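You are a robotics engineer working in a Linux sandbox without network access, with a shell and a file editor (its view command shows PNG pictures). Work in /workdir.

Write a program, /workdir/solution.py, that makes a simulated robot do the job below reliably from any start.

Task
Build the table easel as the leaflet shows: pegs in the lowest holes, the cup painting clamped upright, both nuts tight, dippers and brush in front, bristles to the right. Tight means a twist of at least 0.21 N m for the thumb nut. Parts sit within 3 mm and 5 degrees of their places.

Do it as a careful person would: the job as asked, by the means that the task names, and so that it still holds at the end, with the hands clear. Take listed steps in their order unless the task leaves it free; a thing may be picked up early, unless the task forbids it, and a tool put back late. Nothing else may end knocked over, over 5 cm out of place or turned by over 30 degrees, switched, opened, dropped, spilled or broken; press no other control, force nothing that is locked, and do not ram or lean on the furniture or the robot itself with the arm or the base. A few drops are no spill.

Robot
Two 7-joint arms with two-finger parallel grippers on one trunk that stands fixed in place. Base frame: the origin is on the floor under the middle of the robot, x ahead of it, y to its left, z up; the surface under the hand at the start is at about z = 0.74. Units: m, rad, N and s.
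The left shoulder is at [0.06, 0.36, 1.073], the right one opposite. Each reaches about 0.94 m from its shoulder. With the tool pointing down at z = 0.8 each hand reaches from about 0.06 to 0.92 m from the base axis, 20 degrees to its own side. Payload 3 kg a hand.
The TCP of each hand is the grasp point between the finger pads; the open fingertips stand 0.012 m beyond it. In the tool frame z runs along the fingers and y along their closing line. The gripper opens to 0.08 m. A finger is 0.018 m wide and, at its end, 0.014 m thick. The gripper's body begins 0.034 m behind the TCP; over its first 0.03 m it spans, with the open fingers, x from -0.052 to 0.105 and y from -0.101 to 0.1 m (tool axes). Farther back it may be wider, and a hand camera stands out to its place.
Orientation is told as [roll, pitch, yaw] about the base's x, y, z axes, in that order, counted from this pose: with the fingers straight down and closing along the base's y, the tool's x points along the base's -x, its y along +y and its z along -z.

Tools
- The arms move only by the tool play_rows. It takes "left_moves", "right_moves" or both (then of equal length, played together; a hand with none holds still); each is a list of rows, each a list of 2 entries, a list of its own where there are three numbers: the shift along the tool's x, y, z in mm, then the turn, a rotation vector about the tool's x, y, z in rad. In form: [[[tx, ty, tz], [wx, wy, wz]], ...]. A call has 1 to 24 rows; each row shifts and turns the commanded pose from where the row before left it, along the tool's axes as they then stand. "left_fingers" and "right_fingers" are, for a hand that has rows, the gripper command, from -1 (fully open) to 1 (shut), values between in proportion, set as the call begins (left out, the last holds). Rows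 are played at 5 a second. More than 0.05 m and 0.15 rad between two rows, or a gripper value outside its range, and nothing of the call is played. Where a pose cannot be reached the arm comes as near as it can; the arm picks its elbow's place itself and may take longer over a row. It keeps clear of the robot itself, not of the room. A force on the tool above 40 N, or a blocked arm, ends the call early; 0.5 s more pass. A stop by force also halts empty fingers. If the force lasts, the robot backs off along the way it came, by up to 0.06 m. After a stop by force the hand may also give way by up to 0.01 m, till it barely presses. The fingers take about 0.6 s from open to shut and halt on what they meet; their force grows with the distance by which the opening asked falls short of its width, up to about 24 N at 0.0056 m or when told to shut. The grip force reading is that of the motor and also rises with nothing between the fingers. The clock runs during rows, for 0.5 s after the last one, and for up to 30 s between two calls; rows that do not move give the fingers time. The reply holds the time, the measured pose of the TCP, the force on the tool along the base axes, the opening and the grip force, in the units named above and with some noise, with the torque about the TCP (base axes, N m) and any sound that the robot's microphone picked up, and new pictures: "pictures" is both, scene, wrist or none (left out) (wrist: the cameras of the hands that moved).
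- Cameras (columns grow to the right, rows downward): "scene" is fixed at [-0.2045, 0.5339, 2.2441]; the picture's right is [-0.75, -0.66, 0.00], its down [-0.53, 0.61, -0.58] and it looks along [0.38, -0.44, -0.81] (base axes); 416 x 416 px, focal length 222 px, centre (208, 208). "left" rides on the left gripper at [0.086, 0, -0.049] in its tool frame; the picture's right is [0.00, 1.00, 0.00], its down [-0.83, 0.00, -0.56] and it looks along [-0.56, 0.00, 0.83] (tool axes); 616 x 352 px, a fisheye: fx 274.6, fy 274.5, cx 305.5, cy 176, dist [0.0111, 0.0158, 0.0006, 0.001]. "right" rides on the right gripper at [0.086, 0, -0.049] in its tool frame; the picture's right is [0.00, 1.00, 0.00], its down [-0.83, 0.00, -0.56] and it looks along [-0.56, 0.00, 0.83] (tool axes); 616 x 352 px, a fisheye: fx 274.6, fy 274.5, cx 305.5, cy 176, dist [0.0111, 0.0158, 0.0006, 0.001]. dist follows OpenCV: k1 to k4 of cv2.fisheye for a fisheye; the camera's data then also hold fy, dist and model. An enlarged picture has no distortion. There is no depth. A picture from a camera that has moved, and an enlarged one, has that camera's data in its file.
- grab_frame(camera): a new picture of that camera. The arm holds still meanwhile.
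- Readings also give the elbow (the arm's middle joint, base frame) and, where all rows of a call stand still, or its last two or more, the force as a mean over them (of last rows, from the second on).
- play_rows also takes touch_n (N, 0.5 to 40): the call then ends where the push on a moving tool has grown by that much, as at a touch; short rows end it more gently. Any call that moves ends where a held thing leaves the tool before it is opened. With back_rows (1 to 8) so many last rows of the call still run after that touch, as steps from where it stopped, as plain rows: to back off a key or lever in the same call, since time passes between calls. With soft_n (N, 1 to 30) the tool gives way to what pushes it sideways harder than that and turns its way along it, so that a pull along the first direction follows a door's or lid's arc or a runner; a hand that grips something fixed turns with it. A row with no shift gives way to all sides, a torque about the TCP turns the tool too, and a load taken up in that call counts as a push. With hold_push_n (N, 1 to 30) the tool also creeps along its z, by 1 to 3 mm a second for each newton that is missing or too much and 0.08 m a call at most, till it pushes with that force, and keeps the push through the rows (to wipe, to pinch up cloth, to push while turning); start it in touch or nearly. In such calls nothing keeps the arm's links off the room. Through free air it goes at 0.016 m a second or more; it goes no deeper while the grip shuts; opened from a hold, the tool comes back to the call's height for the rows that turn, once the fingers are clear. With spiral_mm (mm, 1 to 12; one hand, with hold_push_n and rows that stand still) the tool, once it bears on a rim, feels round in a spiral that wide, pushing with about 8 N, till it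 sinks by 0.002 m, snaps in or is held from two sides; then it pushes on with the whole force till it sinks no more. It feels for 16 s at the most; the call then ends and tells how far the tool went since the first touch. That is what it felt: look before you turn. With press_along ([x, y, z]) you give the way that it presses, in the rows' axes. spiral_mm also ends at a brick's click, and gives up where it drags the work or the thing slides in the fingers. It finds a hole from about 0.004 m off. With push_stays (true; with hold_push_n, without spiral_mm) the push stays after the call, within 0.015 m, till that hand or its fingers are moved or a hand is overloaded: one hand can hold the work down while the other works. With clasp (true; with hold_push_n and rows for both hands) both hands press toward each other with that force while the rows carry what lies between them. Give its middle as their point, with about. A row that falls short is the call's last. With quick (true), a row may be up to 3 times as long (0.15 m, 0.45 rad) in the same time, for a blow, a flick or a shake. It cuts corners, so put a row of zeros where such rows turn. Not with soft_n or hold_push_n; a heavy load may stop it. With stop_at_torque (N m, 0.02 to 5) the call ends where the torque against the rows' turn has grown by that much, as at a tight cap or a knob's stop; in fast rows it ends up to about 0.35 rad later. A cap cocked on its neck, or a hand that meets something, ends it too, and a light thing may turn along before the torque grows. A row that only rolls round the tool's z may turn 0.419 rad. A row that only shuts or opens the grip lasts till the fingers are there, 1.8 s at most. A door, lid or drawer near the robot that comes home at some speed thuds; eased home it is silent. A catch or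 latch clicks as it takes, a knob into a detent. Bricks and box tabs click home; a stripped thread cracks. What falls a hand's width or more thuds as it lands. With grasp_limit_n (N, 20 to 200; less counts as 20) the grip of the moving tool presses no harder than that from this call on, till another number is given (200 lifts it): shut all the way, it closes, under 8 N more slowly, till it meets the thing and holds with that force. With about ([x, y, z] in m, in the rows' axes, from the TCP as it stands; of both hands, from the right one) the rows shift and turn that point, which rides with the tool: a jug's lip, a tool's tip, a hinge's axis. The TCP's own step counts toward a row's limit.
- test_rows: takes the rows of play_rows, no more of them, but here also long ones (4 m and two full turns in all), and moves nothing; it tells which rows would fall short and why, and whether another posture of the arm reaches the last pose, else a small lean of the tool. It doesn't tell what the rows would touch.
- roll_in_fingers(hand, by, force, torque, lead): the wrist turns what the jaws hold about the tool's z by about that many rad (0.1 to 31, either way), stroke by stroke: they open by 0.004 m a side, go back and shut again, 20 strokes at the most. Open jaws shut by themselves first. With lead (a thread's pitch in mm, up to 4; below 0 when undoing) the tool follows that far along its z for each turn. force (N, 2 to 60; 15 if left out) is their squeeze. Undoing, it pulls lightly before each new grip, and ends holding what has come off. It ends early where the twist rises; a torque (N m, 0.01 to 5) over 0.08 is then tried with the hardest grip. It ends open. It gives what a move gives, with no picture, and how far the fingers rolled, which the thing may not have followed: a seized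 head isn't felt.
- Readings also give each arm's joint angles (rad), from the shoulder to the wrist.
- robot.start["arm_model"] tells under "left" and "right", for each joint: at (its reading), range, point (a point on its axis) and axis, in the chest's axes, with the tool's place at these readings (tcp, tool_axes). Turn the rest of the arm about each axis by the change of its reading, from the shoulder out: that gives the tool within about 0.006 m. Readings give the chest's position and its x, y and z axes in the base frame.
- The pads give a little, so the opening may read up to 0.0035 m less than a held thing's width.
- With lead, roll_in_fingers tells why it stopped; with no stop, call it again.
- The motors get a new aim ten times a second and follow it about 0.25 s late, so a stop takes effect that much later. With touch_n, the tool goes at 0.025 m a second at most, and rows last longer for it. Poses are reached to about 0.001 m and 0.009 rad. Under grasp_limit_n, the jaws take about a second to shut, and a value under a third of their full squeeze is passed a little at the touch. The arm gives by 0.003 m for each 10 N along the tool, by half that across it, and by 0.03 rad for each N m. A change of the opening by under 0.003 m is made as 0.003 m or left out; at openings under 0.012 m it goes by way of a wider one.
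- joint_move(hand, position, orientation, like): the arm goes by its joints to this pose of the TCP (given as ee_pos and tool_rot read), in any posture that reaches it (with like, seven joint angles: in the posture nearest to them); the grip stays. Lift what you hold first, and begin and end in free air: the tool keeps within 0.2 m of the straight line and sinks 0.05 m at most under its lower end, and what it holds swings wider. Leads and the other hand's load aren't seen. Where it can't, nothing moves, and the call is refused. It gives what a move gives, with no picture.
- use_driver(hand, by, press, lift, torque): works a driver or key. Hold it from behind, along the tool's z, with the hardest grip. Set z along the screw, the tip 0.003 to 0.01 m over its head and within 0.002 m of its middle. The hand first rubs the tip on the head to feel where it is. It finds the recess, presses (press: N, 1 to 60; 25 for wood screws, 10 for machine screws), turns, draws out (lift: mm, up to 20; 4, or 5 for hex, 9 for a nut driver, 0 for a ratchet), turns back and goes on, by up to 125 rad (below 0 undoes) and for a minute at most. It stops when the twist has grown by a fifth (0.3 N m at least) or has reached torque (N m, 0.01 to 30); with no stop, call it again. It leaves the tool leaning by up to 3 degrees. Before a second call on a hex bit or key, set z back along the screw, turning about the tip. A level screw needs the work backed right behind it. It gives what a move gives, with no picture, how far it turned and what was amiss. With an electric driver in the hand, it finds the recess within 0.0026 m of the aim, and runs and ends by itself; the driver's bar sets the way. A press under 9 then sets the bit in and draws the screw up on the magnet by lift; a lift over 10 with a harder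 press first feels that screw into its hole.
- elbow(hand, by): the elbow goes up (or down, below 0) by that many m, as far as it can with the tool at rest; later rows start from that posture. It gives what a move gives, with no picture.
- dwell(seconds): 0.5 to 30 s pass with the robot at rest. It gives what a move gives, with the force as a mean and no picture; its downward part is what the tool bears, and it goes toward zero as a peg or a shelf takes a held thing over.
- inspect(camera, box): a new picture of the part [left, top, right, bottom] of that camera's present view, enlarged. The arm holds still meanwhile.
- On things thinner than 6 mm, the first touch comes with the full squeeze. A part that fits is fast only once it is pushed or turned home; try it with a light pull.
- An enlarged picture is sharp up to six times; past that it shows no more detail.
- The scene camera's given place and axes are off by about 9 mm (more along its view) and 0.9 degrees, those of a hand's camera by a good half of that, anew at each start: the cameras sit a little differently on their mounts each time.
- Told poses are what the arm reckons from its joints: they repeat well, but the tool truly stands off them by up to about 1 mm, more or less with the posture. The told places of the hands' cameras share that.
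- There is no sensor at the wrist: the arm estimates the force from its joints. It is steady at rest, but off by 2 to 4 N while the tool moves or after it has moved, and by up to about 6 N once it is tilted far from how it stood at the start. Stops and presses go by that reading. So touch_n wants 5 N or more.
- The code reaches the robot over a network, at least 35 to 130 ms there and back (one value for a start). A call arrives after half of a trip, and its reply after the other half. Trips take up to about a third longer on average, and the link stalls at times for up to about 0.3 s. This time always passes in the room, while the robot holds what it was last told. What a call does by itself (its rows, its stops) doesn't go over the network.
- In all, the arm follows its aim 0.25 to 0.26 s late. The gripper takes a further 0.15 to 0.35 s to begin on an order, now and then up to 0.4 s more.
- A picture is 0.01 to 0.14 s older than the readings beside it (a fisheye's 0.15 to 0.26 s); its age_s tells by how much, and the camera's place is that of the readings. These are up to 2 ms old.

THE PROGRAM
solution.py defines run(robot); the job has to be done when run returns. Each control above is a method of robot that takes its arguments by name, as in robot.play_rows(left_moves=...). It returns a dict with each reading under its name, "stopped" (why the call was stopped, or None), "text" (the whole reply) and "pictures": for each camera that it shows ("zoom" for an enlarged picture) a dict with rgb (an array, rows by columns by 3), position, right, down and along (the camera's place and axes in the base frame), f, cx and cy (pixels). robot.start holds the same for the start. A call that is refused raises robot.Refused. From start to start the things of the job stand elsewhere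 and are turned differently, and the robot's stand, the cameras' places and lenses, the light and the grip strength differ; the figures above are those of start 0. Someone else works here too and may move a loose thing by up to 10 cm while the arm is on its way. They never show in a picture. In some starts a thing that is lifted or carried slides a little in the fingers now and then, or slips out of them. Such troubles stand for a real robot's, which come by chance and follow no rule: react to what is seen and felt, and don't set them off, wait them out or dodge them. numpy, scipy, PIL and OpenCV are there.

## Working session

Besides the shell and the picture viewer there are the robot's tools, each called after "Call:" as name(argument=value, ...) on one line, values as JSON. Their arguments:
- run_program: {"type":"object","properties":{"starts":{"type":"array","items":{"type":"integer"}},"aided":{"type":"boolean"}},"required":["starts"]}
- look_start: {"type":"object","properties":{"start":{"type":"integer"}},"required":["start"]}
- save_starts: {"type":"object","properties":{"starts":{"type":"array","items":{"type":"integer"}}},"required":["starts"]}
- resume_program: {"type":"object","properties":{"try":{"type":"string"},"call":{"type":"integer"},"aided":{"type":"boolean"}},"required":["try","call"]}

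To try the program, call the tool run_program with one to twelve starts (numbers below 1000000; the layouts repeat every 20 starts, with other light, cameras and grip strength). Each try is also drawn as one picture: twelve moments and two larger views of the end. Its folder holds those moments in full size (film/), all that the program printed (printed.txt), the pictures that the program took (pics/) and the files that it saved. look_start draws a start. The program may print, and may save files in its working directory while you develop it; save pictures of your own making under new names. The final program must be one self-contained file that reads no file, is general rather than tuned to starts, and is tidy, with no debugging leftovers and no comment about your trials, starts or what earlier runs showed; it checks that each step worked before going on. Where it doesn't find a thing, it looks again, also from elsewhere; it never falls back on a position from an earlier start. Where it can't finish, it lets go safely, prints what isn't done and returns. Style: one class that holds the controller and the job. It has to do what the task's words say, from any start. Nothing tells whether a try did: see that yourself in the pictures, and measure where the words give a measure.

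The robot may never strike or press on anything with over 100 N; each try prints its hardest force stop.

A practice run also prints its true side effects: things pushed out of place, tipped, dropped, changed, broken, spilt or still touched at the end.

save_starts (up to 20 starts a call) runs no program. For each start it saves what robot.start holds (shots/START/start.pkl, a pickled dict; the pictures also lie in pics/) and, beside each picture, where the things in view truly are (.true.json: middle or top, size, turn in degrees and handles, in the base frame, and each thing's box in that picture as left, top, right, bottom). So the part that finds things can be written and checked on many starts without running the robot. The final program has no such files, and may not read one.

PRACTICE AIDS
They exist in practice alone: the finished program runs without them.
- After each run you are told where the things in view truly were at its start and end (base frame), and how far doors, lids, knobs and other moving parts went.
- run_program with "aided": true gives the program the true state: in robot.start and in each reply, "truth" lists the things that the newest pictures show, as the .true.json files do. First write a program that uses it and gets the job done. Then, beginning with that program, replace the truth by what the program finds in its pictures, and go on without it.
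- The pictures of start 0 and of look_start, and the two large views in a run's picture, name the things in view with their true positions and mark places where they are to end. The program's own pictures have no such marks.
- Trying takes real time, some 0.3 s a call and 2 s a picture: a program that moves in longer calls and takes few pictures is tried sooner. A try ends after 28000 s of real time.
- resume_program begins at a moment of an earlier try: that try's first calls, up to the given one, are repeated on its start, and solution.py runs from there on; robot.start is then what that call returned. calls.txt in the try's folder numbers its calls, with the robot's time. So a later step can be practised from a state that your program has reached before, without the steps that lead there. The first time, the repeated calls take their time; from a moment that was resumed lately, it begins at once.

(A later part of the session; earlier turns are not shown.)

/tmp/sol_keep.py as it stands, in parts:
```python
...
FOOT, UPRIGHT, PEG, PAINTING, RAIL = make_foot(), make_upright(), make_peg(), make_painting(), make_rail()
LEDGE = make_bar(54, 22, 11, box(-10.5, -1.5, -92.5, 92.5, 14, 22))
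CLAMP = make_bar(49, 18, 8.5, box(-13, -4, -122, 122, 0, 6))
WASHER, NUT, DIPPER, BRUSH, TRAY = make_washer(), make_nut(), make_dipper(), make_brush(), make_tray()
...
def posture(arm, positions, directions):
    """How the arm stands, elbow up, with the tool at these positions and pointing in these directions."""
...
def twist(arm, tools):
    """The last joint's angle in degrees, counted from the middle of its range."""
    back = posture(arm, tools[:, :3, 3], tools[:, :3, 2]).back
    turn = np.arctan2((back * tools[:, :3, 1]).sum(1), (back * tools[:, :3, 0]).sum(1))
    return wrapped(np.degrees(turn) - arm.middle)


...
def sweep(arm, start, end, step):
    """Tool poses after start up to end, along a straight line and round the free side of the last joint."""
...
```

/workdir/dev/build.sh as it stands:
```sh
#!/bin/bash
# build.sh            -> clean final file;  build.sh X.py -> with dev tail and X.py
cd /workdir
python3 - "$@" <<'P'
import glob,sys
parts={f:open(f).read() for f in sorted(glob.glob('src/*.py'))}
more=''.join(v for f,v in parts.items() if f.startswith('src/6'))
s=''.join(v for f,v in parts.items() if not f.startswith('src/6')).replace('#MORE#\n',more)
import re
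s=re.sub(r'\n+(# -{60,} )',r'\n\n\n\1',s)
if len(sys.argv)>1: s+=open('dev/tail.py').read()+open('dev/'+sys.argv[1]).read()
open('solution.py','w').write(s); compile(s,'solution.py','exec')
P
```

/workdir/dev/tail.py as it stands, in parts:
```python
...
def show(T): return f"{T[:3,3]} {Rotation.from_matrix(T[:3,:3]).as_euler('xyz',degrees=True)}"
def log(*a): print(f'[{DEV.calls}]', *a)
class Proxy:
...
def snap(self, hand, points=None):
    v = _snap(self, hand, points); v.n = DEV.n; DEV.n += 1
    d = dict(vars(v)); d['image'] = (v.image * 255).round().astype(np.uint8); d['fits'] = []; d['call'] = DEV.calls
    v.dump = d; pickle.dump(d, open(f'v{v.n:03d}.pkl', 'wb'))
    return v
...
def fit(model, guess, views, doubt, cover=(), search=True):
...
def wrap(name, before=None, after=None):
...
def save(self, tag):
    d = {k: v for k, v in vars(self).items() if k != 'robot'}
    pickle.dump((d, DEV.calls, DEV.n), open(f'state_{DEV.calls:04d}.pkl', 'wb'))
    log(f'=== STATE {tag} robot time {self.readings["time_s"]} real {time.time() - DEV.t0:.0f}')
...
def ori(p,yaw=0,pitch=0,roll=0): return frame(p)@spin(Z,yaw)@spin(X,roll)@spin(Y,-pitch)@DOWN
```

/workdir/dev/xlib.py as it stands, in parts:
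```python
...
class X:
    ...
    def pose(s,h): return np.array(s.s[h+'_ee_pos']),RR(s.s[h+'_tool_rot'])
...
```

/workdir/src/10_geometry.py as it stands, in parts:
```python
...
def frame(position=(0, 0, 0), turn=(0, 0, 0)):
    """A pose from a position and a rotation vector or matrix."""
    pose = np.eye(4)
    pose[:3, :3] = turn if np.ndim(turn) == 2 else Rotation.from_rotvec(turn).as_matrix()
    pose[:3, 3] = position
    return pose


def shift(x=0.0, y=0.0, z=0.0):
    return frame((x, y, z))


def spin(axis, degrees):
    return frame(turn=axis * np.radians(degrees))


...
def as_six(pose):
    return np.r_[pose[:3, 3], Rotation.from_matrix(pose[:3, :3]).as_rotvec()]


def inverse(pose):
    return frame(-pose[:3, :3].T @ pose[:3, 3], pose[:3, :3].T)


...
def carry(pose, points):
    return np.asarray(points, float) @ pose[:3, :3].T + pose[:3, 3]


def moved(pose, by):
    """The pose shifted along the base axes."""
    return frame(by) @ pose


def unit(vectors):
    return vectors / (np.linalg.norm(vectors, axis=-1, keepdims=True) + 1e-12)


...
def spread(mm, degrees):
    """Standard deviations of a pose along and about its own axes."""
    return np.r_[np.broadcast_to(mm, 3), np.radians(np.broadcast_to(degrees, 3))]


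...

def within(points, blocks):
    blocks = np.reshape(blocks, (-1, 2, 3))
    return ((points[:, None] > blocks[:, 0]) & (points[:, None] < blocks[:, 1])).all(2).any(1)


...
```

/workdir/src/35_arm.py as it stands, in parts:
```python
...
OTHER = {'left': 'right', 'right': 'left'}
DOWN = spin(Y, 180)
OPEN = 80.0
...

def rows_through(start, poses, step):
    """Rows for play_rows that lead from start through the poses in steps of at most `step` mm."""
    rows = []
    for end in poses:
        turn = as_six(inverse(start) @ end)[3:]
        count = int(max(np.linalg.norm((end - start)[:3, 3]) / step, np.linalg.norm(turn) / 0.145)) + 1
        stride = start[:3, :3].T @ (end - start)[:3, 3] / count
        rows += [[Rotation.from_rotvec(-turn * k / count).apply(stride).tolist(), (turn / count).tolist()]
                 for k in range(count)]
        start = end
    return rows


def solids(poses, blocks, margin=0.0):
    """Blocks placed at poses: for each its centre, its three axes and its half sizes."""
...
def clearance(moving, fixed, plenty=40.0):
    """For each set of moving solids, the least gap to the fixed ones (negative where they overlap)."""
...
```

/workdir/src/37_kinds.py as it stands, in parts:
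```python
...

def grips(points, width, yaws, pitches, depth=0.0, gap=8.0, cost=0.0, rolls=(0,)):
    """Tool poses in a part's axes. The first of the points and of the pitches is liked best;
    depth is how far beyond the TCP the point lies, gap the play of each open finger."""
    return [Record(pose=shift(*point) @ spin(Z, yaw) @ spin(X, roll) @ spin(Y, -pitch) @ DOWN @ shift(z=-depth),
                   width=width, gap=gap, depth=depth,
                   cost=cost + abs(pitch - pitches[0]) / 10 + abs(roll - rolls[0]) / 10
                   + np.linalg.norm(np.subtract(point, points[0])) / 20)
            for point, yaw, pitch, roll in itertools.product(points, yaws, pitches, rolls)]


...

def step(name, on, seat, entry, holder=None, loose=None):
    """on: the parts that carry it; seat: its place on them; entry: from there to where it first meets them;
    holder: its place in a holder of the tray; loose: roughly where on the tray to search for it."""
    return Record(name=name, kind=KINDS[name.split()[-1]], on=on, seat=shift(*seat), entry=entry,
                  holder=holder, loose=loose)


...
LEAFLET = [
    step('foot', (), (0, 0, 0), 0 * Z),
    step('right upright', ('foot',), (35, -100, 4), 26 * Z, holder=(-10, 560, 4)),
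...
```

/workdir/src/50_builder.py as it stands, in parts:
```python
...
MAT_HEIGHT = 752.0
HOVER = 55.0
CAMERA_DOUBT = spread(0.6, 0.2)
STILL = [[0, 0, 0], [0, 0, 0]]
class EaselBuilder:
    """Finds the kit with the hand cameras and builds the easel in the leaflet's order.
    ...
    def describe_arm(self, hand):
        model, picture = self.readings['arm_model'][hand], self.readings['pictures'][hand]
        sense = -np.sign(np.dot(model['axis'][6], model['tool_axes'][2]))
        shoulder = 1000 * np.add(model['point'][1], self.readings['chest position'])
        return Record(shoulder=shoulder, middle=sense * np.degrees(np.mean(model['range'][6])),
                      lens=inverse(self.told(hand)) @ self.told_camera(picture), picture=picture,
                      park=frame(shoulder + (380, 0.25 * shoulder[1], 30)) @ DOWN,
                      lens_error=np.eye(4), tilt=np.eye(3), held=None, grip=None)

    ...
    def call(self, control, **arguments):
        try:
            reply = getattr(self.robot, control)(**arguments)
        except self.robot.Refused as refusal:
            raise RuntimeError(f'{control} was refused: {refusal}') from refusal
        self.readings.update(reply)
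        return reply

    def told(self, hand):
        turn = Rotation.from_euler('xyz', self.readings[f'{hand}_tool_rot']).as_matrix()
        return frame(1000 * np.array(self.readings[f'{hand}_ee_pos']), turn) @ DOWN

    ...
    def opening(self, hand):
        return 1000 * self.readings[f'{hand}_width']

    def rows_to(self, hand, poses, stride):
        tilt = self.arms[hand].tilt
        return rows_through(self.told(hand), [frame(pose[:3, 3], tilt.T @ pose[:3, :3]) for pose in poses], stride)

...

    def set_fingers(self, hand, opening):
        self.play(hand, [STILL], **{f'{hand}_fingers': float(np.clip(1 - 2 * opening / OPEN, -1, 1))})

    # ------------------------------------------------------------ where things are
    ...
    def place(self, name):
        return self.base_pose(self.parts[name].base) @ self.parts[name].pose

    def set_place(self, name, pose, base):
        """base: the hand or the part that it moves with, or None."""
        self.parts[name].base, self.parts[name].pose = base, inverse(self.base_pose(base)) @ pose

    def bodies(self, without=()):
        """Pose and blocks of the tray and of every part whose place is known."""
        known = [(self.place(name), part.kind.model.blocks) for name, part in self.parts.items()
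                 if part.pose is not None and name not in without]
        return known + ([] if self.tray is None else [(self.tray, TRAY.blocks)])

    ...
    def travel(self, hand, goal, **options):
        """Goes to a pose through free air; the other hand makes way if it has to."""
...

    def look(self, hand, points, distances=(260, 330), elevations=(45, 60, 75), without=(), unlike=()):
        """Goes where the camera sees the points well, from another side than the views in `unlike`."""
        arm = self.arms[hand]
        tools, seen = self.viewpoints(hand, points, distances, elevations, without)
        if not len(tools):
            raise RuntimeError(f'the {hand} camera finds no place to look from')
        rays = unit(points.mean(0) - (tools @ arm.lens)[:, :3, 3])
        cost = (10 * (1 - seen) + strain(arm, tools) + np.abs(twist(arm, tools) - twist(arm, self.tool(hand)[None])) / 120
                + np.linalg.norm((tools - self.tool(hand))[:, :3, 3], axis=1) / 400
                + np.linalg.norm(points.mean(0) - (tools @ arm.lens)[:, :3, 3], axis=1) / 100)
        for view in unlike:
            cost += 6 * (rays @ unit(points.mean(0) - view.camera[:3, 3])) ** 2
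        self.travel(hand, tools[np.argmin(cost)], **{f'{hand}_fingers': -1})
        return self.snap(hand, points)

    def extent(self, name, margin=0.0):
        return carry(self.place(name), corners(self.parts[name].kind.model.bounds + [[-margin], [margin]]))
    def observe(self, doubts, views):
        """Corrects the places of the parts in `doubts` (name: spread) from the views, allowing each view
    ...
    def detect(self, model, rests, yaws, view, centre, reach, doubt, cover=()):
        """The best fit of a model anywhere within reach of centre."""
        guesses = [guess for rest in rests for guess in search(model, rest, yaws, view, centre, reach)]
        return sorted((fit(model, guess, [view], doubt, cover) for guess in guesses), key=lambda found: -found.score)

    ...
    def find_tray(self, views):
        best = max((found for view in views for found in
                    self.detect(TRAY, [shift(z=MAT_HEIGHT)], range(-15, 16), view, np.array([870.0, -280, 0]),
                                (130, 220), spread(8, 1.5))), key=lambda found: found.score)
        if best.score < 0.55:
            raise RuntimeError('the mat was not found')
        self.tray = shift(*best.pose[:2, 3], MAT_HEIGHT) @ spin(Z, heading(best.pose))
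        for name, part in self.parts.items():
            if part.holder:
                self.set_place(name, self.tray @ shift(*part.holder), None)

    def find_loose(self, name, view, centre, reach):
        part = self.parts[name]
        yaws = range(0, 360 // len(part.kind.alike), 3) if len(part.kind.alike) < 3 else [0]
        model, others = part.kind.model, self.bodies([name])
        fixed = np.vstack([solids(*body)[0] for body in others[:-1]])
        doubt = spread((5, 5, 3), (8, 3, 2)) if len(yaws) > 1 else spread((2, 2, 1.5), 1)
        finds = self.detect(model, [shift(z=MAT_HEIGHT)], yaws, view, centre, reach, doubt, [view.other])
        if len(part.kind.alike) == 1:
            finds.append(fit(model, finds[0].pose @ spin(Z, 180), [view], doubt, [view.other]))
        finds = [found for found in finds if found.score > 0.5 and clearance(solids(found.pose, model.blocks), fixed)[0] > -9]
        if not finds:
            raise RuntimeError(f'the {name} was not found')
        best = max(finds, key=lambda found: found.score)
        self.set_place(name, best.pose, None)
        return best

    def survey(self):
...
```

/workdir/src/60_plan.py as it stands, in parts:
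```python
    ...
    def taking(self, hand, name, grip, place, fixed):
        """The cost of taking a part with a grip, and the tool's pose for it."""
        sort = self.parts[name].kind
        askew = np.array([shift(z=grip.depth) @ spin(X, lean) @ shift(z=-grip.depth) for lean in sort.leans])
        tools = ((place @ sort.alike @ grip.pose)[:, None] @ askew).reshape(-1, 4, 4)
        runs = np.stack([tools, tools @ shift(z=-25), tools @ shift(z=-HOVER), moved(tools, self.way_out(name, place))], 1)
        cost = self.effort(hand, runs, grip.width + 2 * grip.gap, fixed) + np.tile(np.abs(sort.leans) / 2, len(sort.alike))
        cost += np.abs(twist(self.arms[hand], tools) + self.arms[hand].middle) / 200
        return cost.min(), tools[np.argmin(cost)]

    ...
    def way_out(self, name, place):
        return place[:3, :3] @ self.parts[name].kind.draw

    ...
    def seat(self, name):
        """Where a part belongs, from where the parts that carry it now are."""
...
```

```bash
cd /workdir; python3 - <<'E'
s=open('src/37_kinds.py').read()
a=s.index('def grips');b=s.index('def step(')
s=s[:a]+'''def grips(points, width, yaws, pitches, depth=0.0, gaps=(6,), cost=0.0, rolls=(0,)):
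    """Tool poses in a part's axes; of each list the first is liked best.
    depth: how far beyond the TCP the point lies; gaps: the play of each open finger."""
    return [Record(pose=shift(*point) @ spin(Z, yaw) @ spin(X, roll) @ spin(Y, -pitch) @ DOWN @ shift(z=-depth),
                   width=width, opening=width + 2 * gap, depth=depth,
                   cost=cost + abs(pitch - pitches[0]) / 10 + abs(roll - rolls[0]) / 10 + gaps[0] - gap
                   + np.linalg.norm(np.subtract(point, points[0])) / 20)
            for point, yaw, pitch, roll, gap in itertools.product(points, yaws, pitches, rolls, gaps)]


def bar_grips(width, height):
    return grips([(0, y, height) for y in (0, 15, -15, 30, -30)], width, (90, -90), (0, 10, -10, 20, -20), gaps=(6, 3))


def turns(axis, step):
    return [spin(axis, degrees) for degrees in range(0, 360, step)]


def pair(x, y, z):
    return [(x, y, z), (x, -y, z)]


def kind(model, holds, joints, alike=(np.eye(4),), draw=20 * Z, leans=(0,), short=0.0, press=7.0):
    """joints: the points where it meets what carries it; alike: turns that leave it the same;
    draw: its way out of where it lies; leans: by how many degrees the fingers may be askew when they take it;
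    short: how far before its seat it is let go, to be pushed home afterwards; press: the force that seats it."""
    return Record(model=model, grips=holds, joints=np.array(joints, float), alike=np.array(alike), draw=draw,
                  leans=leans, short=short, press=press)


KINDS = {
    'foot': kind(FOOT, grips([(-30, 0, 21)], 47, (0, 180), (0, 10, -10, 20, -20), gaps=(7,))
                 + grips([(19.5, 40, 17), (19.5, -40, 17)], 63, (90, -90), (0, 10, -10, 20, -20), cost=3),
                 pair(35, 100, 31)),
    'upright': kind(UPRIGHT, grips([(0, 0, 200)], 24, (0,), (45, 40, 50, 35, 55), gaps=(8,)),
                    pair(-8, 12, 0) + pair(8, 12, 0), turns(Z, 180), 36 * Z, press=20),
    'peg': kind(PEG, grips([(-17, 0, 0)], 14, (0,), (26, 24, 22), depth=6), pair(16, 4, 0), turns(X, 5), -20 * X,
                short=11),
    'ledge': kind(LEDGE, bar_grips(54, 16), pair(11, 100, 0), draw=30 * Z),
    'painting': kind(PAINTING, grips([(0, y, 123) for y in (0, 15, -15, 30, -30)], 4, (90, -90),
                                     (0, 10, -10, 20, -20), depth=5, gaps=(8,)),
                     pair(0, 88, 0), draw=32 * Z, leans=range(-20, 21, 4)),
    'clamp': kind(CLAMP, bar_grips(49, 15), pair(8.5, 100, 0)),
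    'rail': kind(RAIL, bar_grips(24, 14.5), pair(0, 100, 0), turns(Z, 180)),
    'washer': kind(WASHER, grips([(0, 0, 1.5)], 22, (0,), (10, 0, 20, 30), depth=8), [(0, 0, 0)], turns(Z, 15)),
    'nut': kind(NUT, grips([(0, 0, 11)], 28, (0,), (0,), depth=5), [(0, 0, 0)], turns(Z, 15)),
    'dipper': kind(DIPPER, grips([(0, 0, 25)], 36, (0,), (20, 15, 25, 30), depth=5, gaps=(5, 3)),
                   pair(-13, 13, 0) + pair(13, 13, 0), turns(Z, 15)),
    'brush': kind(BRUSH, grips([(0, y, 0) for y in (-5, 10, -20)], 9, (90, -90), (0,), depth=7, gaps=(5,),
                               rolls=(0, 24, -24, 27, -27)), [(0, 72, 0), (0, -45, 0), (0, -110, 0)]),
}


'''+s[b:]
open('src/37_kinds.py','w').write(s)

s=open('src/60_plan.py').read()
s=s.replace("grip.width + 2 * grip.gap","grip.opening")
s+='''
    def rehearse(self, site):
        """The cost of the whole job with the foot at a site."""
        kept, total = {name: (part.pose, part.base) for name, part in self.parts.items()}, 0.0
        for name, part in self.parts.items():
            goal = self.seat(name) if part.on else site
            plan = self.plan(name, self.place(name), goal, part.entry)
            total += plan.cost if plan else 100 if part.holder or not part.on else 25
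            self.set_place(name, goal, None)
        for name, part in self.parts.items():
            part.pose, part.base = kept[name]
        return total

    def choose_site(self):
        """The free place on the mat where the arms can build the easel most easily."""
        others = np.vstack([solids(*body)[0] for body in self.bodies(['foot'])[:-1]]
                           + [solids(self.tray, TRAY.blocks[1:])[0]])
        sites = [self.tray @ shift(-215, y) @ spin(Z, yaw) for y in range(270, 390, 20) for yaw in (0, 15, 30)]
        room = clearance(solids(np.array(sites), FOOT.blocks), others, 25)
        costs = [self.rehearse(site) + (25 - gap) / 3 if gap > 5 else np.inf for site, gap in zip(sites, room)]
        if min(costs) == np.inf:
            raise RuntimeError('there is no room to build the easel')
        return sites[np.argmin(costs)]
'''
open('src/60_plan.py','w').write(s)

s=open('src/37_kinds.py').read()
s=s.replace("step('foot', (), (0, 0, 0), 0 * Z)","step('foot', (), (0, 0, 0), 4 * Z)")
open('src/37_kinds.py','w').write(s)

s=open('src/50_builder.py').read()
s=s.replace("lens_error=np.eye(4), tilt=np.eye(3), held=None, grip=None)","aim=self.told(hand), lens_error=np.eye(4), tilt=np.eye(3), held=None, grip=None)")
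a=s.index('    def rows_to');b=s.index('    def set_fingers')
s=s[:a]+'''    def play(self, hand, legs, **options):
        """Moves through legs of (pose, longest step); tells why it was stopped, or None."""
        arm = self.arms[hand]
        legs = [(frame(pose[:3, 3], arm.tilt.T @ pose[:3, :3]), stride) for pose, stride in legs]
        rows = rows_through(arm.aim, legs)
        for first in range(0, len(rows), 24):
            stopped = self.call('play_rows', **{f'{hand}_moves': rows[first:first + 24]}, **options)['stopped']
            if stopped:
                arm.aim = self.told(hand)
                return stopped
        arm.aim = legs[-1][0]
        return None

    def move(self, hand, poses, stride=45.0, **options):
        """A move on which nothing should be met."""
        stopped = self.play(hand, [(pose, stride) for pose in (*poses, poses[-1], poses[-1])], **options)
        short = np.linalg.norm((self.tool(hand) - poses[-1])[:3, 3])
        if short > 1.5:
            self.arms[hand].aim = self.told(hand)
        if stopped or short > 6:
            raise RuntimeError(f'the {hand} hand did not get there ({stopped or "it fell short"})')

    @staticmethod
    def fingers(hand, opening):
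        return {f'{hand}_fingers': float(np.clip(1 - 2 * opening / OPEN, -1, 1))}

'''+s[b:]
s=s.replace("""        self.play(hand, [STILL], **{f'{hand}_fingers': float(np.clip(1 - 2 * opening / OPEN, -1, 1))})
""","""        self.call('play_rows', **{f'{hand}_moves': [STILL]}, **self.fingers(hand, opening))
""")
s=s.replace("**{f'{hand}_fingers': -1})","**self.fingers(hand, OPEN))")
s=s.replace("CAMERA_DOUBT = spread(0.6, 0.2)","CAMERA_DOUBT = spread(0.8, 0.2)")
s=s.replace("""    def look(self, hand, points, distances=(260, 330), elevations=(45, 60, 75), without=(), unlike=()):""","""    def look(self, hand, points, distances=(260, 330), elevations=(45, 60, 75), without=(), unlike=(), margin=0.0):""")
s=s.replace("""        return self.snap(hand, points)

    def extent""","""        return self.snap(hand, around(points, margin))

    def extent""")
s=s.replace("""            if part.holder:
                self.set_place""","""            if part.holder:
                self.set_place""")
s=s.replace("""        finds = self.detect(model, [shift(z=MAT_HEIGHT)], yaws, view, centre, reach, doubt, [view.other])
""","""        finds = self.detect(model, [shift(z=MAT_HEIGHT)], yaws, view, centre, reach, doubt, [view.other])
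        if len(yaws) > 1 and finds[0].score < 0.75:
            tipped = [shift(z=MAT_HEIGHT - 2) @ spin(Y, tip) for tip in (-20, -10, 10, 20)]
            finds = sorted(finds + self.detect(model, tipped, yaws, view, centre, reach, doubt, [view.other]),
                           key=lambda found: -found.score)
""")
s=s.replace("""            finds.append(fit(model, finds[0].pose @ spin(Z, 180), [view], doubt, [view.other]))""","""            finds += [fit(model, found.pose @ spin(Z, 180), [view], doubt, [view.other]) for found in finds[:2]]""")
open('src/50_builder.py','w').write(s)

s=open('src/35_arm.py').read()
s=s.replace('''def rows_through(start, poses, step):
    """Rows for play_rows that lead from start through the poses in steps of at most `step` mm."""
    rows = []
    for end in poses:''','''def rows_through(start, legs):
    """Rows for play_rows that lead from start through legs of (pose, longest step)."""
    rows = []
    for end, step in legs:''')
open('src/35_arm.py','w').write(s)
s=open('src/10_geometry.py').read()
s=s.replace('''def within(points''','''def around(points, margin):
    return (points[:, None] + margin * np.vstack([np.eye(3), -np.eye(3)])).reshape(-1, 3)


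def within(points''')
open('src/10_geometry.py','w').write(s)
E
cat > src/62_handle.py <<'E'

    # ------------------------------------------------------------ taking and setting down

    def take(self, name, plan):
        hand, grip, arm = plan.hand, plan.grip, self.arms[plan.hand]
        on_part = inverse(self.place(name)) @ plan.tool
        self.travel(hand, plan.tool @ shift(z=-HOVER), **self.fingers(hand, OPEN))
        if self.observe({name: spread((2.5, 2.5, 0.7), (1, 1, 1.5))}, [self.snap(hand, self.extent(name, 12))])[name] < 0.55:
            raise RuntimeError(f'the {name} is not where it was')
        tool = self.place(name) @ on_part
        self.move(hand, [tool @ shift(z=-30)], 15, **self.fingers(hand, grip.opening))
        if self.play(hand, [(tool, 4), (tool, 4)], touch_n=7):
            self.move(hand, [self.tool(hand) @ shift(z=-HOVER)], 15)
            raise RuntimeError(f'the fingers met something beside the {name}')
        self.set_fingers(hand, 0)
        if not -4.5 < self.opening(hand) - grip.width < 2.5:
            self.set_fingers(hand, grip.opening)
            self.move(hand, [tool @ shift(z=-HOVER)], 15)
            raise RuntimeError(f'the {name} is not between the fingers')
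        out = self.way_out(name, self.place(name))
        arm.held, arm.grip = name, grip
        self.set_place(name, self.place(name), hand)
        self.move(hand, [moved(tool, out)], 4)

    def sight(self, name, hand, goal_points):
        """Looks at a held part and at what is to carry it in the same pictures."""
        part = self.parts[name]
        points = np.vstack([carry(self.place(name), part.kind.joints), goal_points])
        views = []
        for _ in range(2):
            views.append(self.look(OTHER[hand], points, (170, 230), (20, 35, 50), [name, *part.on], views, 45))
        doubts = {name: spread(1.5, 1), **{carrier: spread(1.5, 0.5) for carrier in part.on}}
        scores = self.observe(doubts, views)
        if min(scores.values()) < 0.55:
            raise RuntimeError(f'the {min(scores, key=scores.get)} is not where it should be')

    def put(self, name, turn, site=None):
        part = self.parts[name]
        hand, sort = part.base, part.kind
        arm, length = self.arms[hand], np.linalg.norm(part.entry)

        def tool_at(height):
            goal = self.seat(name) if site is None else site
            return goal @ frame(height * unit(part.entry)) @ turn @ inverse(part.pose)

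        def height():
            return (self.tool(hand) - tool_at(0))[:3, 3] @ (tool_at(1) - tool_at(0))[:3, 3]

        self.travel(hand, tool_at(length + 25))
        self.move(hand, [tool_at(length + 10)], 5)
        if site is None:
            self.sight(name, hand, carry(self.seat(name) @ frame(part.entry), sort.joints))
        self.move(hand, [tool_at(length + 4)], 3)
        inside = max(length - 5, sort.short)
        stopped = self.play(hand, [(tool_at(inside), 1)], touch_n=6)
        if not stopped and not sort.short:
            self.play(hand, [(tool_at(min(inside, 3)), 4.5), (tool_at(-2 - 0.3 * sort.press), 1)], touch_n=sort.press)
        if height() > sort.short + 2:
            left = height()
            self.move(hand, [tool_at(length + 10)], 4)
            raise RuntimeError(f'the {name} stopped {left:.0f} mm short')
        self.move(hand, [tool_at(height() + 0.5)], 1)
        self.set_fingers(hand, arm.grip.opening)
        clear = tool_at(length + 25)
        self.set_place(name, self.place(name), 'foot' if site is None else None)
        arm.held = None
        self.move(hand, [clear], 10)

    def install(self, name, site=None):
        part = self.parts[name]
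        plan = self.plan(name, self.place(name), self.seat(name) if site is None else site, part.entry)
        self.take(name, plan)
        self.put(name, plan.turn, site)
        view = self.look(plan.hand, carry(self.place(name), part.kind.joints), margin=70)
        self.observe({name: spread(2, 1)}, [view])
E
cat >> dev/tail.py <<'E'
_play = EaselBuilder.play
def play(self, hand, legs, **o):
    r = _play(self, hand, legs, **o)
    if legs[-1][1] < 16:
        d = as_six(inverse(legs[-1][0]) @ self.tool(hand))
        log(f'   play {hand} {o} to', legs[-1][0][:3, 3], 'err', (self.tool(hand) - legs[-1][0])[:3, 3], d[3:] * 1000, 'F', np.array(self.readings[hand + '_contact_force']), f'w {self.opening(hand):.1f}')
    return r
EaselBuilder.play = play
wrap('set_fingers', None, lambda s, r, h, o: log('   fingers', h, o, s.opening(h), s.readings[h + '_grasp_force'], 'F', np.array(s.readings[h + '_contact_force'])))
wrap('take', lambda s, n, p: log('TAKE', n, p.hand, f'{p.cost:.1f}', show(p.tool @ DOWN), 'opening', p.grip.opening))
wrap('put', lambda s, n, *a, **k: log('PUT', n))
wrap('choose_site', None, lambda s, r: log('site', show(inverse(s.tray) @ r), show(r)))
wrap('install', None, lambda s, r, n, *a, **k: (log('  off seat', as_six(inverse(s.seat(n)) @ s.place(n)) * [1, 1, 1, 57.3, 57.3, 57.3]) if s.parts[n].on else 0, save(s, n)))
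E
cat > dev/x.py <<'E'
def run(robot):
    b = EaselBuilder(Proxy(robot))
    b.survey(); b.site=b.choose_site(); save(b, 'survey')
    b.install('foot', b.site)
    b.install('right upright')
    b.install('left upright')
E
dev/build.sh x.py
```

```text
(no output)
```

Call:
run_program(starts=[3])

```text
start 3: the program crashed; ended at 66 s after 29 calls; force stops 0; side effects: none; picture: runs/012_start3/film.png
truly, at the start (base frame, m): easel foot middle [0.693, -0.003, 0.771], turned 88.0 degrees; easel upright middle [0.889, 0.367, 0.877], turned -91.0 degrees; ledge peg middle [0.808, -0.192, 0.768], turned -91.0 degrees; thick washer middle [0.806, -0.322, 0.763], turned -91.0 degrees; small steel dipper middle [0.721, -0.321, 0.767], turned -91.0 degrees; easel upright middle [0.887, 0.267, 0.877], turned -91.0 degrees; ledge peg middle [0.807, -0.252, 0.768], turned -91.0 degrees; thick washer middle [0.806, -0.382, 0.763], turned -91.0 degrees; small steel dipper middle [0.721, -0.381, 0.767], turned -91.0 degrees; dark easel ledge middle [0.599, 0.353, 0.76], turned -87.0 degrees; small cup painting middle [0.891, -0.293, 0.817], turned -91.0 degrees; easel clamp bar middle [0.745, 0.331, 0.761], turned 85.0 degrees; easel head rail middle [0.821, 0.303, 0.758], turned -91.0 degrees; black study brush middle [0.642, -0.28, 0.768], turned -91.0 degrees; thumb nut middle [0.706, -0.18, 0.76], turned 99.0 degrees; thumb nut middle [0.708, -0.258, 0.76], turned -137.0 degrees
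truly, at the end (base frame, m): easel foot middle [0.693, -0.003, 0.771], turned 88.0 degrees; easel upright middle [0.889, 0.367, 0.877], turned -91.0 degrees; ledge peg middle [0.808, -0.192, 0.768], turned -91.0 degrees; thick washer middle [0.806, -0.322, 0.763], turned -91.0 degrees; small steel dipper middle [0.721, -0.321, 0.767], turned -91.0 degrees; easel upright middle [0.887, 0.267, 0.877], turned -91.0 degrees; ledge peg middle [0.807, -0.252, 0.768], turned -91.0 degrees; thick washer middle [0.806, -0.382, 0.763], turned -91.0 degrees; small steel dipper middle [0.721, -0.381, 0.767], turned -91.0 degrees; dark easel ledge middle [0.599, 0.353, 0.76], turned -87.0 degrees; small cup painting middle [0.891, -0.293, 0.817], turned -91.0 degrees; easel clamp bar middle [0.745, 0.331, 0.761], turned 85.0 degrees; easel head rail middle [0.821, 0.303, 0.758], turned -91.0 degrees; black study brush middle [0.642, -0.28, 0.768], turned -91.0 degrees; thumb nut middle [0.706, -0.18, 0.76], turned 99.0 degrees; thumb nut middle [0.708, -0.258, 0.76], turned -137.0 degrees
-7.94 11.02 -1.29  0.38  0.94]
[14] calib right [1.66 4.19 3.24] [ -1.29 -13.23  12.17] tilt [-6.3  -5.88 10.64] foot [692.84  -3.02 752.98] [  0.04   0.02 178.44] res [1.47 2.36 2.76 2.14 2.34 1.4 ]
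[18]    fit v6 FOOT score 0.92 n 864 change [  6.34  -2.13 -11.45  -0.28   0.36  -0.08]
[20]    fit v7 FOOT score 0.87 n 966 change [ 8.4   8.73 -6.51 -0.43 -0.15 -0.37]
[22]    fit v8 FOOT score 0.87 n 852 change [ 1.15  9.69 -9.51 -0.11 -0.56 -0.27]
[24]    fit v9 FOOT score 0.84 n 951 change [-4.86 11.15 -4.14  0.05 -0.63 -0.52]
[26]    fit v10 FOOT score 0.89 n 992 change [-7.56  3.32 -9.48  0.47 -0.55 -0.27]
[28]    fit v11 FOOT score 0.87 n 990 change [-6.82 -6.7  -7.28  0.4   0.03 -0.35]
[28] calib left [ -2.19  -5.67 -11.47] [-4.84  9.47  1.12] tilt [ 1.2  -0.93 -0.29] foot [692.32  -3.56 752.3 ] [  0.    0.  178.3] res [1.03 1.04 0.47 1.56 2.06 0.84]
[29]    >> play_rows the left forearm leant on something, up to 36 N
[29]    >> play_rows stops so far: 1
[29]    >> play_rows stopped in row 14 (left hand): the arm was blocked (forearm on something outside); the commanded pose is now the measured one
[29]    STOP stopped in row 14 (left hand): the arm was blocked (forearm on something outside); the commanded pose is now the measured one
Traceback (most recent call last):
  File "solution.py", line 1183, in run
    b.survey(); b.site=b.choose_site(); save(b, 'survey')
    ~~~~~~~~^^
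  File "solution.py", line 939, in survey
    view = self.look('right', carry(self.tray, corners(box(-285, 35, -130, 150, 0, 0))), (380,), (55, 65), self.parts)
  File "solution.py", line 831, in look
    self.travel(hand, tools[np.argmin(cost)], **self.fingers(hand, OPEN))
    ~~~~~~~~~~~^^^^^^^^^^^^^^^^^^^^^^^^^^^^^^^^^^^^^^^^^^^^^^^^^^^^^^^^^^
  File "solution.py", line 765, in travel
    self.move(other, self.route(other, self.arms[other].park) or [self.tool(other)], 50)
    ~~~~~~~~~^^^^^^^^^^^^^^^^^^^^^^^^^^^^^^^^^^^^^^^^^^^^^^^^^^^^^^^^^^^^^^^^^^^^^^^^^^^
  File "solution.py", line 682, in move
    raise RuntimeError(f'the {hand} hand did not get there ({stopped or "it fell short"})')
RuntimeError: the left hand did not get there (stopped in row 14 (left hand): the arm was blocked (forearm on something outside); the commanded pose is now the measured one)
```

View /workdir/runs/012_start3/film.png

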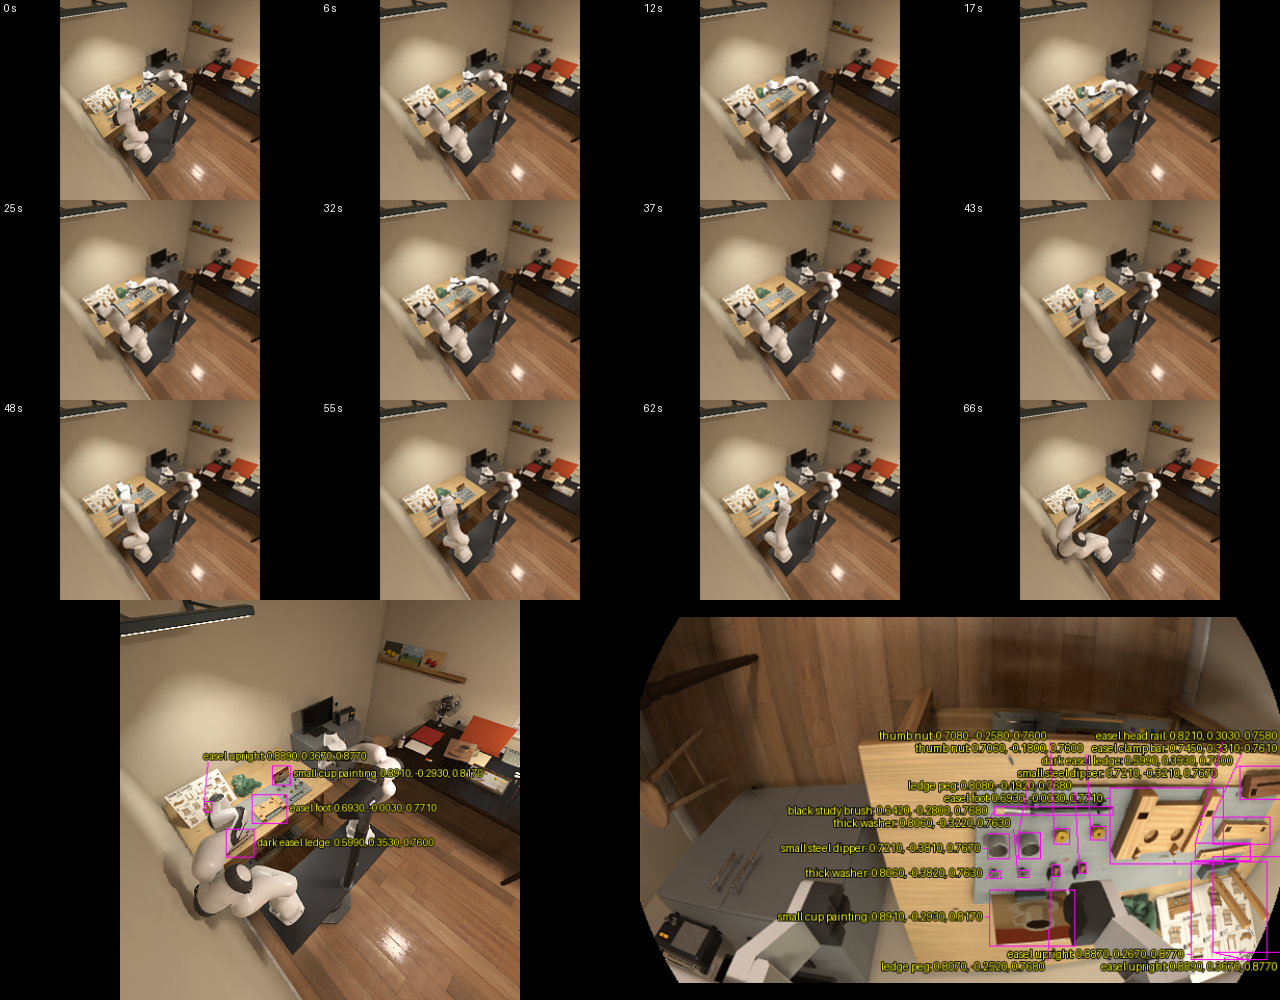

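```bash
cd /workdir; cat runs/012_start3/printed.txt | head -20; ls runs/012_start3/pics | tail; cat runs/012_start3/pics/028_zoom.json
```

```text
[0]    detect [0.76 0.76 0.75 0.46 0.44 0.4 ]
[0] tray [ 885.37 -286.84  752.  ] [0.   0.   0.21]
[0]    detect [0.77 0.49 0.42 0.4  0.39 0.33]
[0] found foot [702.02  -5.45 744.88] [  0.84  -0.2  177.9 ]
[4]    fit v0 FOOT score 0.88 n 977 change [ 5.92 -1.03 10.58 -0.82  0.05  0.87]
[6]    fit v1 FOOT score 0.89 n 864 change [11.17  1.81 10.09 -0.81 -0.62  0.79]
[8]    fit v2 FOOT score 0.87 n 828 change [12.04  1.    8.11 -1.13  0.04  1.12]
[10]    fit v3 FOOT score 0.90 n 993 change [16.17 -4.67  9.63 -1.56 -0.36  1.01]
[12]    fit v4 FOOT score 0.86 n 964 change [14.25 -6.66  4.8  -0.85 -0.3   0.99]
[14]    fit v5 FOOT score 0.89 n 854 change [10.66 -7.94 11.02 -1.29  0.38  0.94]
[14] calib right [1.66 4.19 3.24] [ -1.29 -13.23  12.17] tilt [-6.3  -5.88 10.64] foot [692.84  -3.02 752.98] [  0.04   0.02 178.44] res [1.47 2.36 2.76 2.14 2.34 1.4 ]
[18]    fit v6 FOOT score 0.92 n 864 change [  6.34  -2.13 -11.45  -0.28   0.36  -0.08]
[20]    fit v7 FOOT score 0.87 n 966 change [ 8.4   8.73 -6.51 -0.43 -0.15 -0.37]
[22]    fit v8 FOOT score 0.87 n 852 change [ 1.15  9.69 -9.51 -0.11 -0.56 -0.27]
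[24]    fit v9 FOOT score 0.84 n 951 change [-4.86 11.15 -4.14  0.05 -0.63 -0.52]
[26]    fit v10 FOOT score 0.89 n 992 change [-7.56  3.32 -9.48  0.47 -0.55 -0.27]
[28]    fit v11 FOOT score 0.87 n 990 change [-6.82 -6.7  -7.28  0.4   0.03 -0.35]
[28] calib left [ -2.19  -5.67 -11.47] [-4.84  9.47  1.12] tilt [ 1.2  -0.93 -0.29] foot [692.32  -3.56 752.3 ] [  0.    0.  178.3] res [1.03 1.04 0.47 1.56 2.06 0.84]
[29]    >> play_rows the left forearm leant on something, up to 36 N
[29]    >> play_rows stops so far: 1
028_zoom.json
028_zoom.png
030_zoom.json
030_zoom.png
033_zoom.json
033_zoom.png
035_zoom.json
035_zoom.png
038_zoom.json
038_zoom.png
{"position": [0.8249, 0.1282, 0.9938], "right": [0.7054, -0.7088, 0.0012], "down": [-0.5424, -0.5388, 0.6445], "along": [-0.4562, -0.4553, -0.7646], "f": 399.6, "cx": 336.2, "cy": 381.1, "age_s": 0.217}
```

```bash
cd /workdir; cat >> dev/tail.py <<'E'
def swivel(b, hand):
    arm = b.arms[hand]; t = b.told(hand); st = posture(arm, t[None, :3, 3], t[None, :3, 2])
    e = np.array(b.readings[hand + '_elbow']) * 1000
    return f"{hand} tcp {t[:3,3].round()} tw {twist(arm, t[None])[0]:.0f} lean {st.lean[0]:.2f} elbow {e.round()} side {(e - arm.shoulder) @ st.side[0]:.0f} q {np.array(b.readings[hand + '_joint angles'])} t {b.readings['time_s']}"
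E
cat > dev/x.py <<'E'
def run(robot):
    b = EaselBuilder(Proxy(robot))
    h='right'
    def go(p,n=None):
        arm=b.arms[h]; poses=list(sweep(arm,b.tool(h),p,45))
        for i in range(0,len(poses),n or 24):
            b.move(h,poses[i:i+(n or 24)],49); log(swivel(b,h))
    log(swivel(b,h))
    go(ori((550,-360,1050),0))
    log('turn +');go(ori((550,-360,1050),90),4)
    log('still'); b.call('dwell',seconds=3);log(swivel(b,h))
    log('turn -');go(ori((550,-360,1050),-160),6)
    log('small moves')
    for k in range(2): go(ori((570,-360,1050),-160));go(ori((550,-360,1050),-160))
    log('fast back');go(ori((550,-360,1050),0))
    log('elbow');r=b.call('elbow',hand=h,by=0.3);log(swivel(b,h))
    go(ori((650,0,950),0));go(ori((650,0,950),-130));go(ori((440,-450,1100),0))
    log('elbow');r=b.call('elbow',hand=h,by=0.3);log(swivel(b,h))
    log('lean');go(ori((550,-300,1000),0,0,25));go(ori((550,-300,1000),0,0,-25));go(ori((550,-300,1000),0,0,0))
    log('joint_move');r=b.call('joint_move',hand=h,position=[.65,0,.95],orientation=[0,0,-2.2]);log(swivel(b,h))
    r=b.call('joint_move',hand=h,position=[.55,-.36,1.05],orientation=[0,0,0],like=[0,0,0,2.0,0,1.1,0]);log(swivel(b,h))
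    log(b.readings['arm_model'][h])
E
dev/build.sh x.py
```

```text
(no output)
```

Call:
run_program(starts=[3])

```text
start 3: the program ran to its end; ended at 75 s after 30 calls; force stops 0; side effects: none; picture: runs/013_start3/film.png
truly, at the start (base frame, m): easel foot middle [0.693, -0.003, 0.771], turned 88.0 degrees; easel upright middle [0.889, 0.367, 0.877], turned -91.0 degrees; ledge peg middle [0.808, -0.192, 0.768], turned -91.0 degrees; thick washer middle [0.806, -0.322, 0.763], turned -91.0 degrees; small steel dipper middle [0.721, -0.321, 0.767], turned -91.0 degrees; easel upright middle [0.887, 0.267, 0.877], turned -91.0 degrees; ledge peg middle [0.807, -0.252, 0.768], turned -91.0 degrees; thick washer middle [0.806, -0.382, 0.763], turned -91.0 degrees; small steel dipper middle [0.721, -0.381, 0.767], turned -91.0 degrees; dark easel ledge middle [0.599, 0.353, 0.76], turned -87.0 degrees; small cup painting middle [0.891, -0.293, 0.817], turned -91.0 degrees; easel clamp bar middle [0.745, 0.331, 0.761], turned 85.0 degrees; easel head rail middle [0.821, 0.303, 0.758], turned -91.0 degrees; black study brush middle [0.642, -0.28, 0.768], turned -91.0 degrees; thumb nut middle [0.706, -0.18, 0.76], turned 99.0 degrees; thumb nut middle [0.708, -0.258, 0.76], turned -137.0 degrees
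truly, at the end (base frame, m): easel foot middle [0.693, -0.003, 0.771], turned 88.0 degrees; easel upright middle [0.889, 0.367, 0.877], turned -91.0 degrees; ledge peg middle [0.808, -0.192, 0.768], turned -91.0 degrees; thick washer middle [0.806, -0.322, 0.763], turned -91.0 degrees; small steel dipper middle [0.721, -0.321, 0.767], turned -91.0 degrees; easel upright middle [0.887, 0.267, 0.877], turned -91.0 degrees; ledge peg middle [0.807, -0.252, 0.768], turned -91.0 degrees; thick washer middle [0.806, -0.382, 0.763], turned -91.0 degrees; small steel dipper middle [0.721, -0.381, 0.767], turned -91.0 degrees; dark easel ledge middle [0.599, 0.353, 0.76], turned -87.0 degrees; small cup painting middle [0.891, -0.293, 0.817], turned -91.0 degrees; easel clamp bar middle [0.745, 0.331, 0.761], turned 85.0 degrees; easel head rail middle [0.821, 0.303, 0.758], turned -91.0 degrees; black study brush middle [0.642, -0.28, 0.768], turned -91.0 degrees; thumb nut middle [0.706, -0.18, 0.76], turned 99.0 degrees; thumb nut middle [0.708, -0.258, 0.76], turned -137.0 degrees
 -359. 1398.] side 1 q [-0.01 -0.15  0.01  2.3   0.    0.99 -0.  ] t 31.9
[18] right tcp [650.   1. 950.] tw -76 lean 0.00 elbow [ 280. -266. 1295.] side -34 q [ 0.3   0.58  0.29  1.59 -0.19  1.    0.66] t 35.1
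[20] right tcp [651.   2. 950.] tw 91 lean 0.00 elbow [ 316. -318. 1272.] side -97 q [-0.06  0.72  0.78  1.56 -0.55  1.09 -2.06] t 41.5
[21] right tcp [650.  -0. 950.] tw 154 lean 0.00 elbow [ 329. -341. 1257.] side -124 q [-0.18  0.81  0.96  1.56 -0.71  1.15 -3.08] t 44.3
[23] right tcp [ 463. -400. 1082.] tw -11 lean 0.00 elbow [  29. -205. 1359.] side 151 q [-0.99 -0.65  0.79  2.48  0.49  1.2  -1.  ] t 53.1
[24] right tcp [ 439. -450. 1099.] tw -31 lean 0.01 elbow [  40. -187. 1349.] side 163 q [-1.12 -0.73  0.76  2.48  0.5   1.27 -0.67] t 55.3
[24] elbow
[25]    >> elbow right hand out of reach, approached as far as the arm can: row 1
[25] right tcp [ 439. -450. 1099.] tw -31 lean 0.01 elbow [  -3. -279. 1383.] side 64 q [-0.63 -0.55  0.35  2.5   0.2   1.16 -0.41] t 56.8
[25] lean
[26] right tcp [ 550. -300. 1000.] tw -41 lean 0.42 elbow [ 126. -352. 1393.] side 12 q [-0.45 -0.06  0.44  2.35  0.58  0.94 -0.38] t 58.8
[27] right tcp [ 549. -300.  999.] tw -64 lean 0.40 elbow [ 137. -338. 1390.] side -1 q [-0.4  -0.01  0.65  2.28 -0.48  1.04  0.54] t 62.0
[28] right tcp [ 551. -300. 1000.] tw -52 lean 0.00 elbow [ 120. -340. 1394.] side 12 q [-0.41 -0.08  0.53  2.34  0.05  0.87  0.08] t 64.2
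[28] joint_move
[29] right tcp [650.   0. 950.] tw 158 lean 0.00 elbow [ 323. -330. 1265.] side -112 q [-0.13  0.76  0.88  1.56 -0.63  1.12 -3.19] t 69.4
[30] right tcp [ 550. -360. 1050.] tw -45 lean 0.00 elbow [  95. -359. 1398.] side 1 q [-0.03 -0.15  0.03  2.29  0.01  0.99 -0.01] t 74.6
[30] {'at': [0.07837, 0.09006, 0.09355, 2.03662, -0.00524, 1.01753, 0.17052], 'range': [[-2.86234, 2.86234], [-1.72788, 1.72788], [-2.86234, 2.86234], [0.10472, 3.03687], [-2.86234, 2.86234], [-0.57596, 3.12414], [-3.64774, 2.07694]], 'point': [[0.06, -0.36, 0.0], [0.06, -0.36, 0.0], [0.0883, -0.3578, 0.3147], [0.1693, -0.3437, 0.3073], [0.5334, -0.2795, 0.175], [0.5334, -0.2795, 0.175], [0.6198, -0.2639, 0.0678]], 'axis': [[0.0, 0.0, 1.0], [-0.0782, 0.9969, 0.0], [0.0896, 0.007, 0.996], [-0.1706, 0.9853, 0.0084], [0.8365, 0.1493, -0.5273], [-0.1733, 0.9849, 0.004], [-0.0028, 0.0036, -1.0]], 'slides': [False, False, False, False, False, False, False], 'tcp': [0.6195, -0.2635, -0.0322], 'tool_axes': [[-1.0, -0.0037, 0.0028], [-0.0037, 1.0, 0.0036], [-0.0028, 0.0036, -1.0]]}
```

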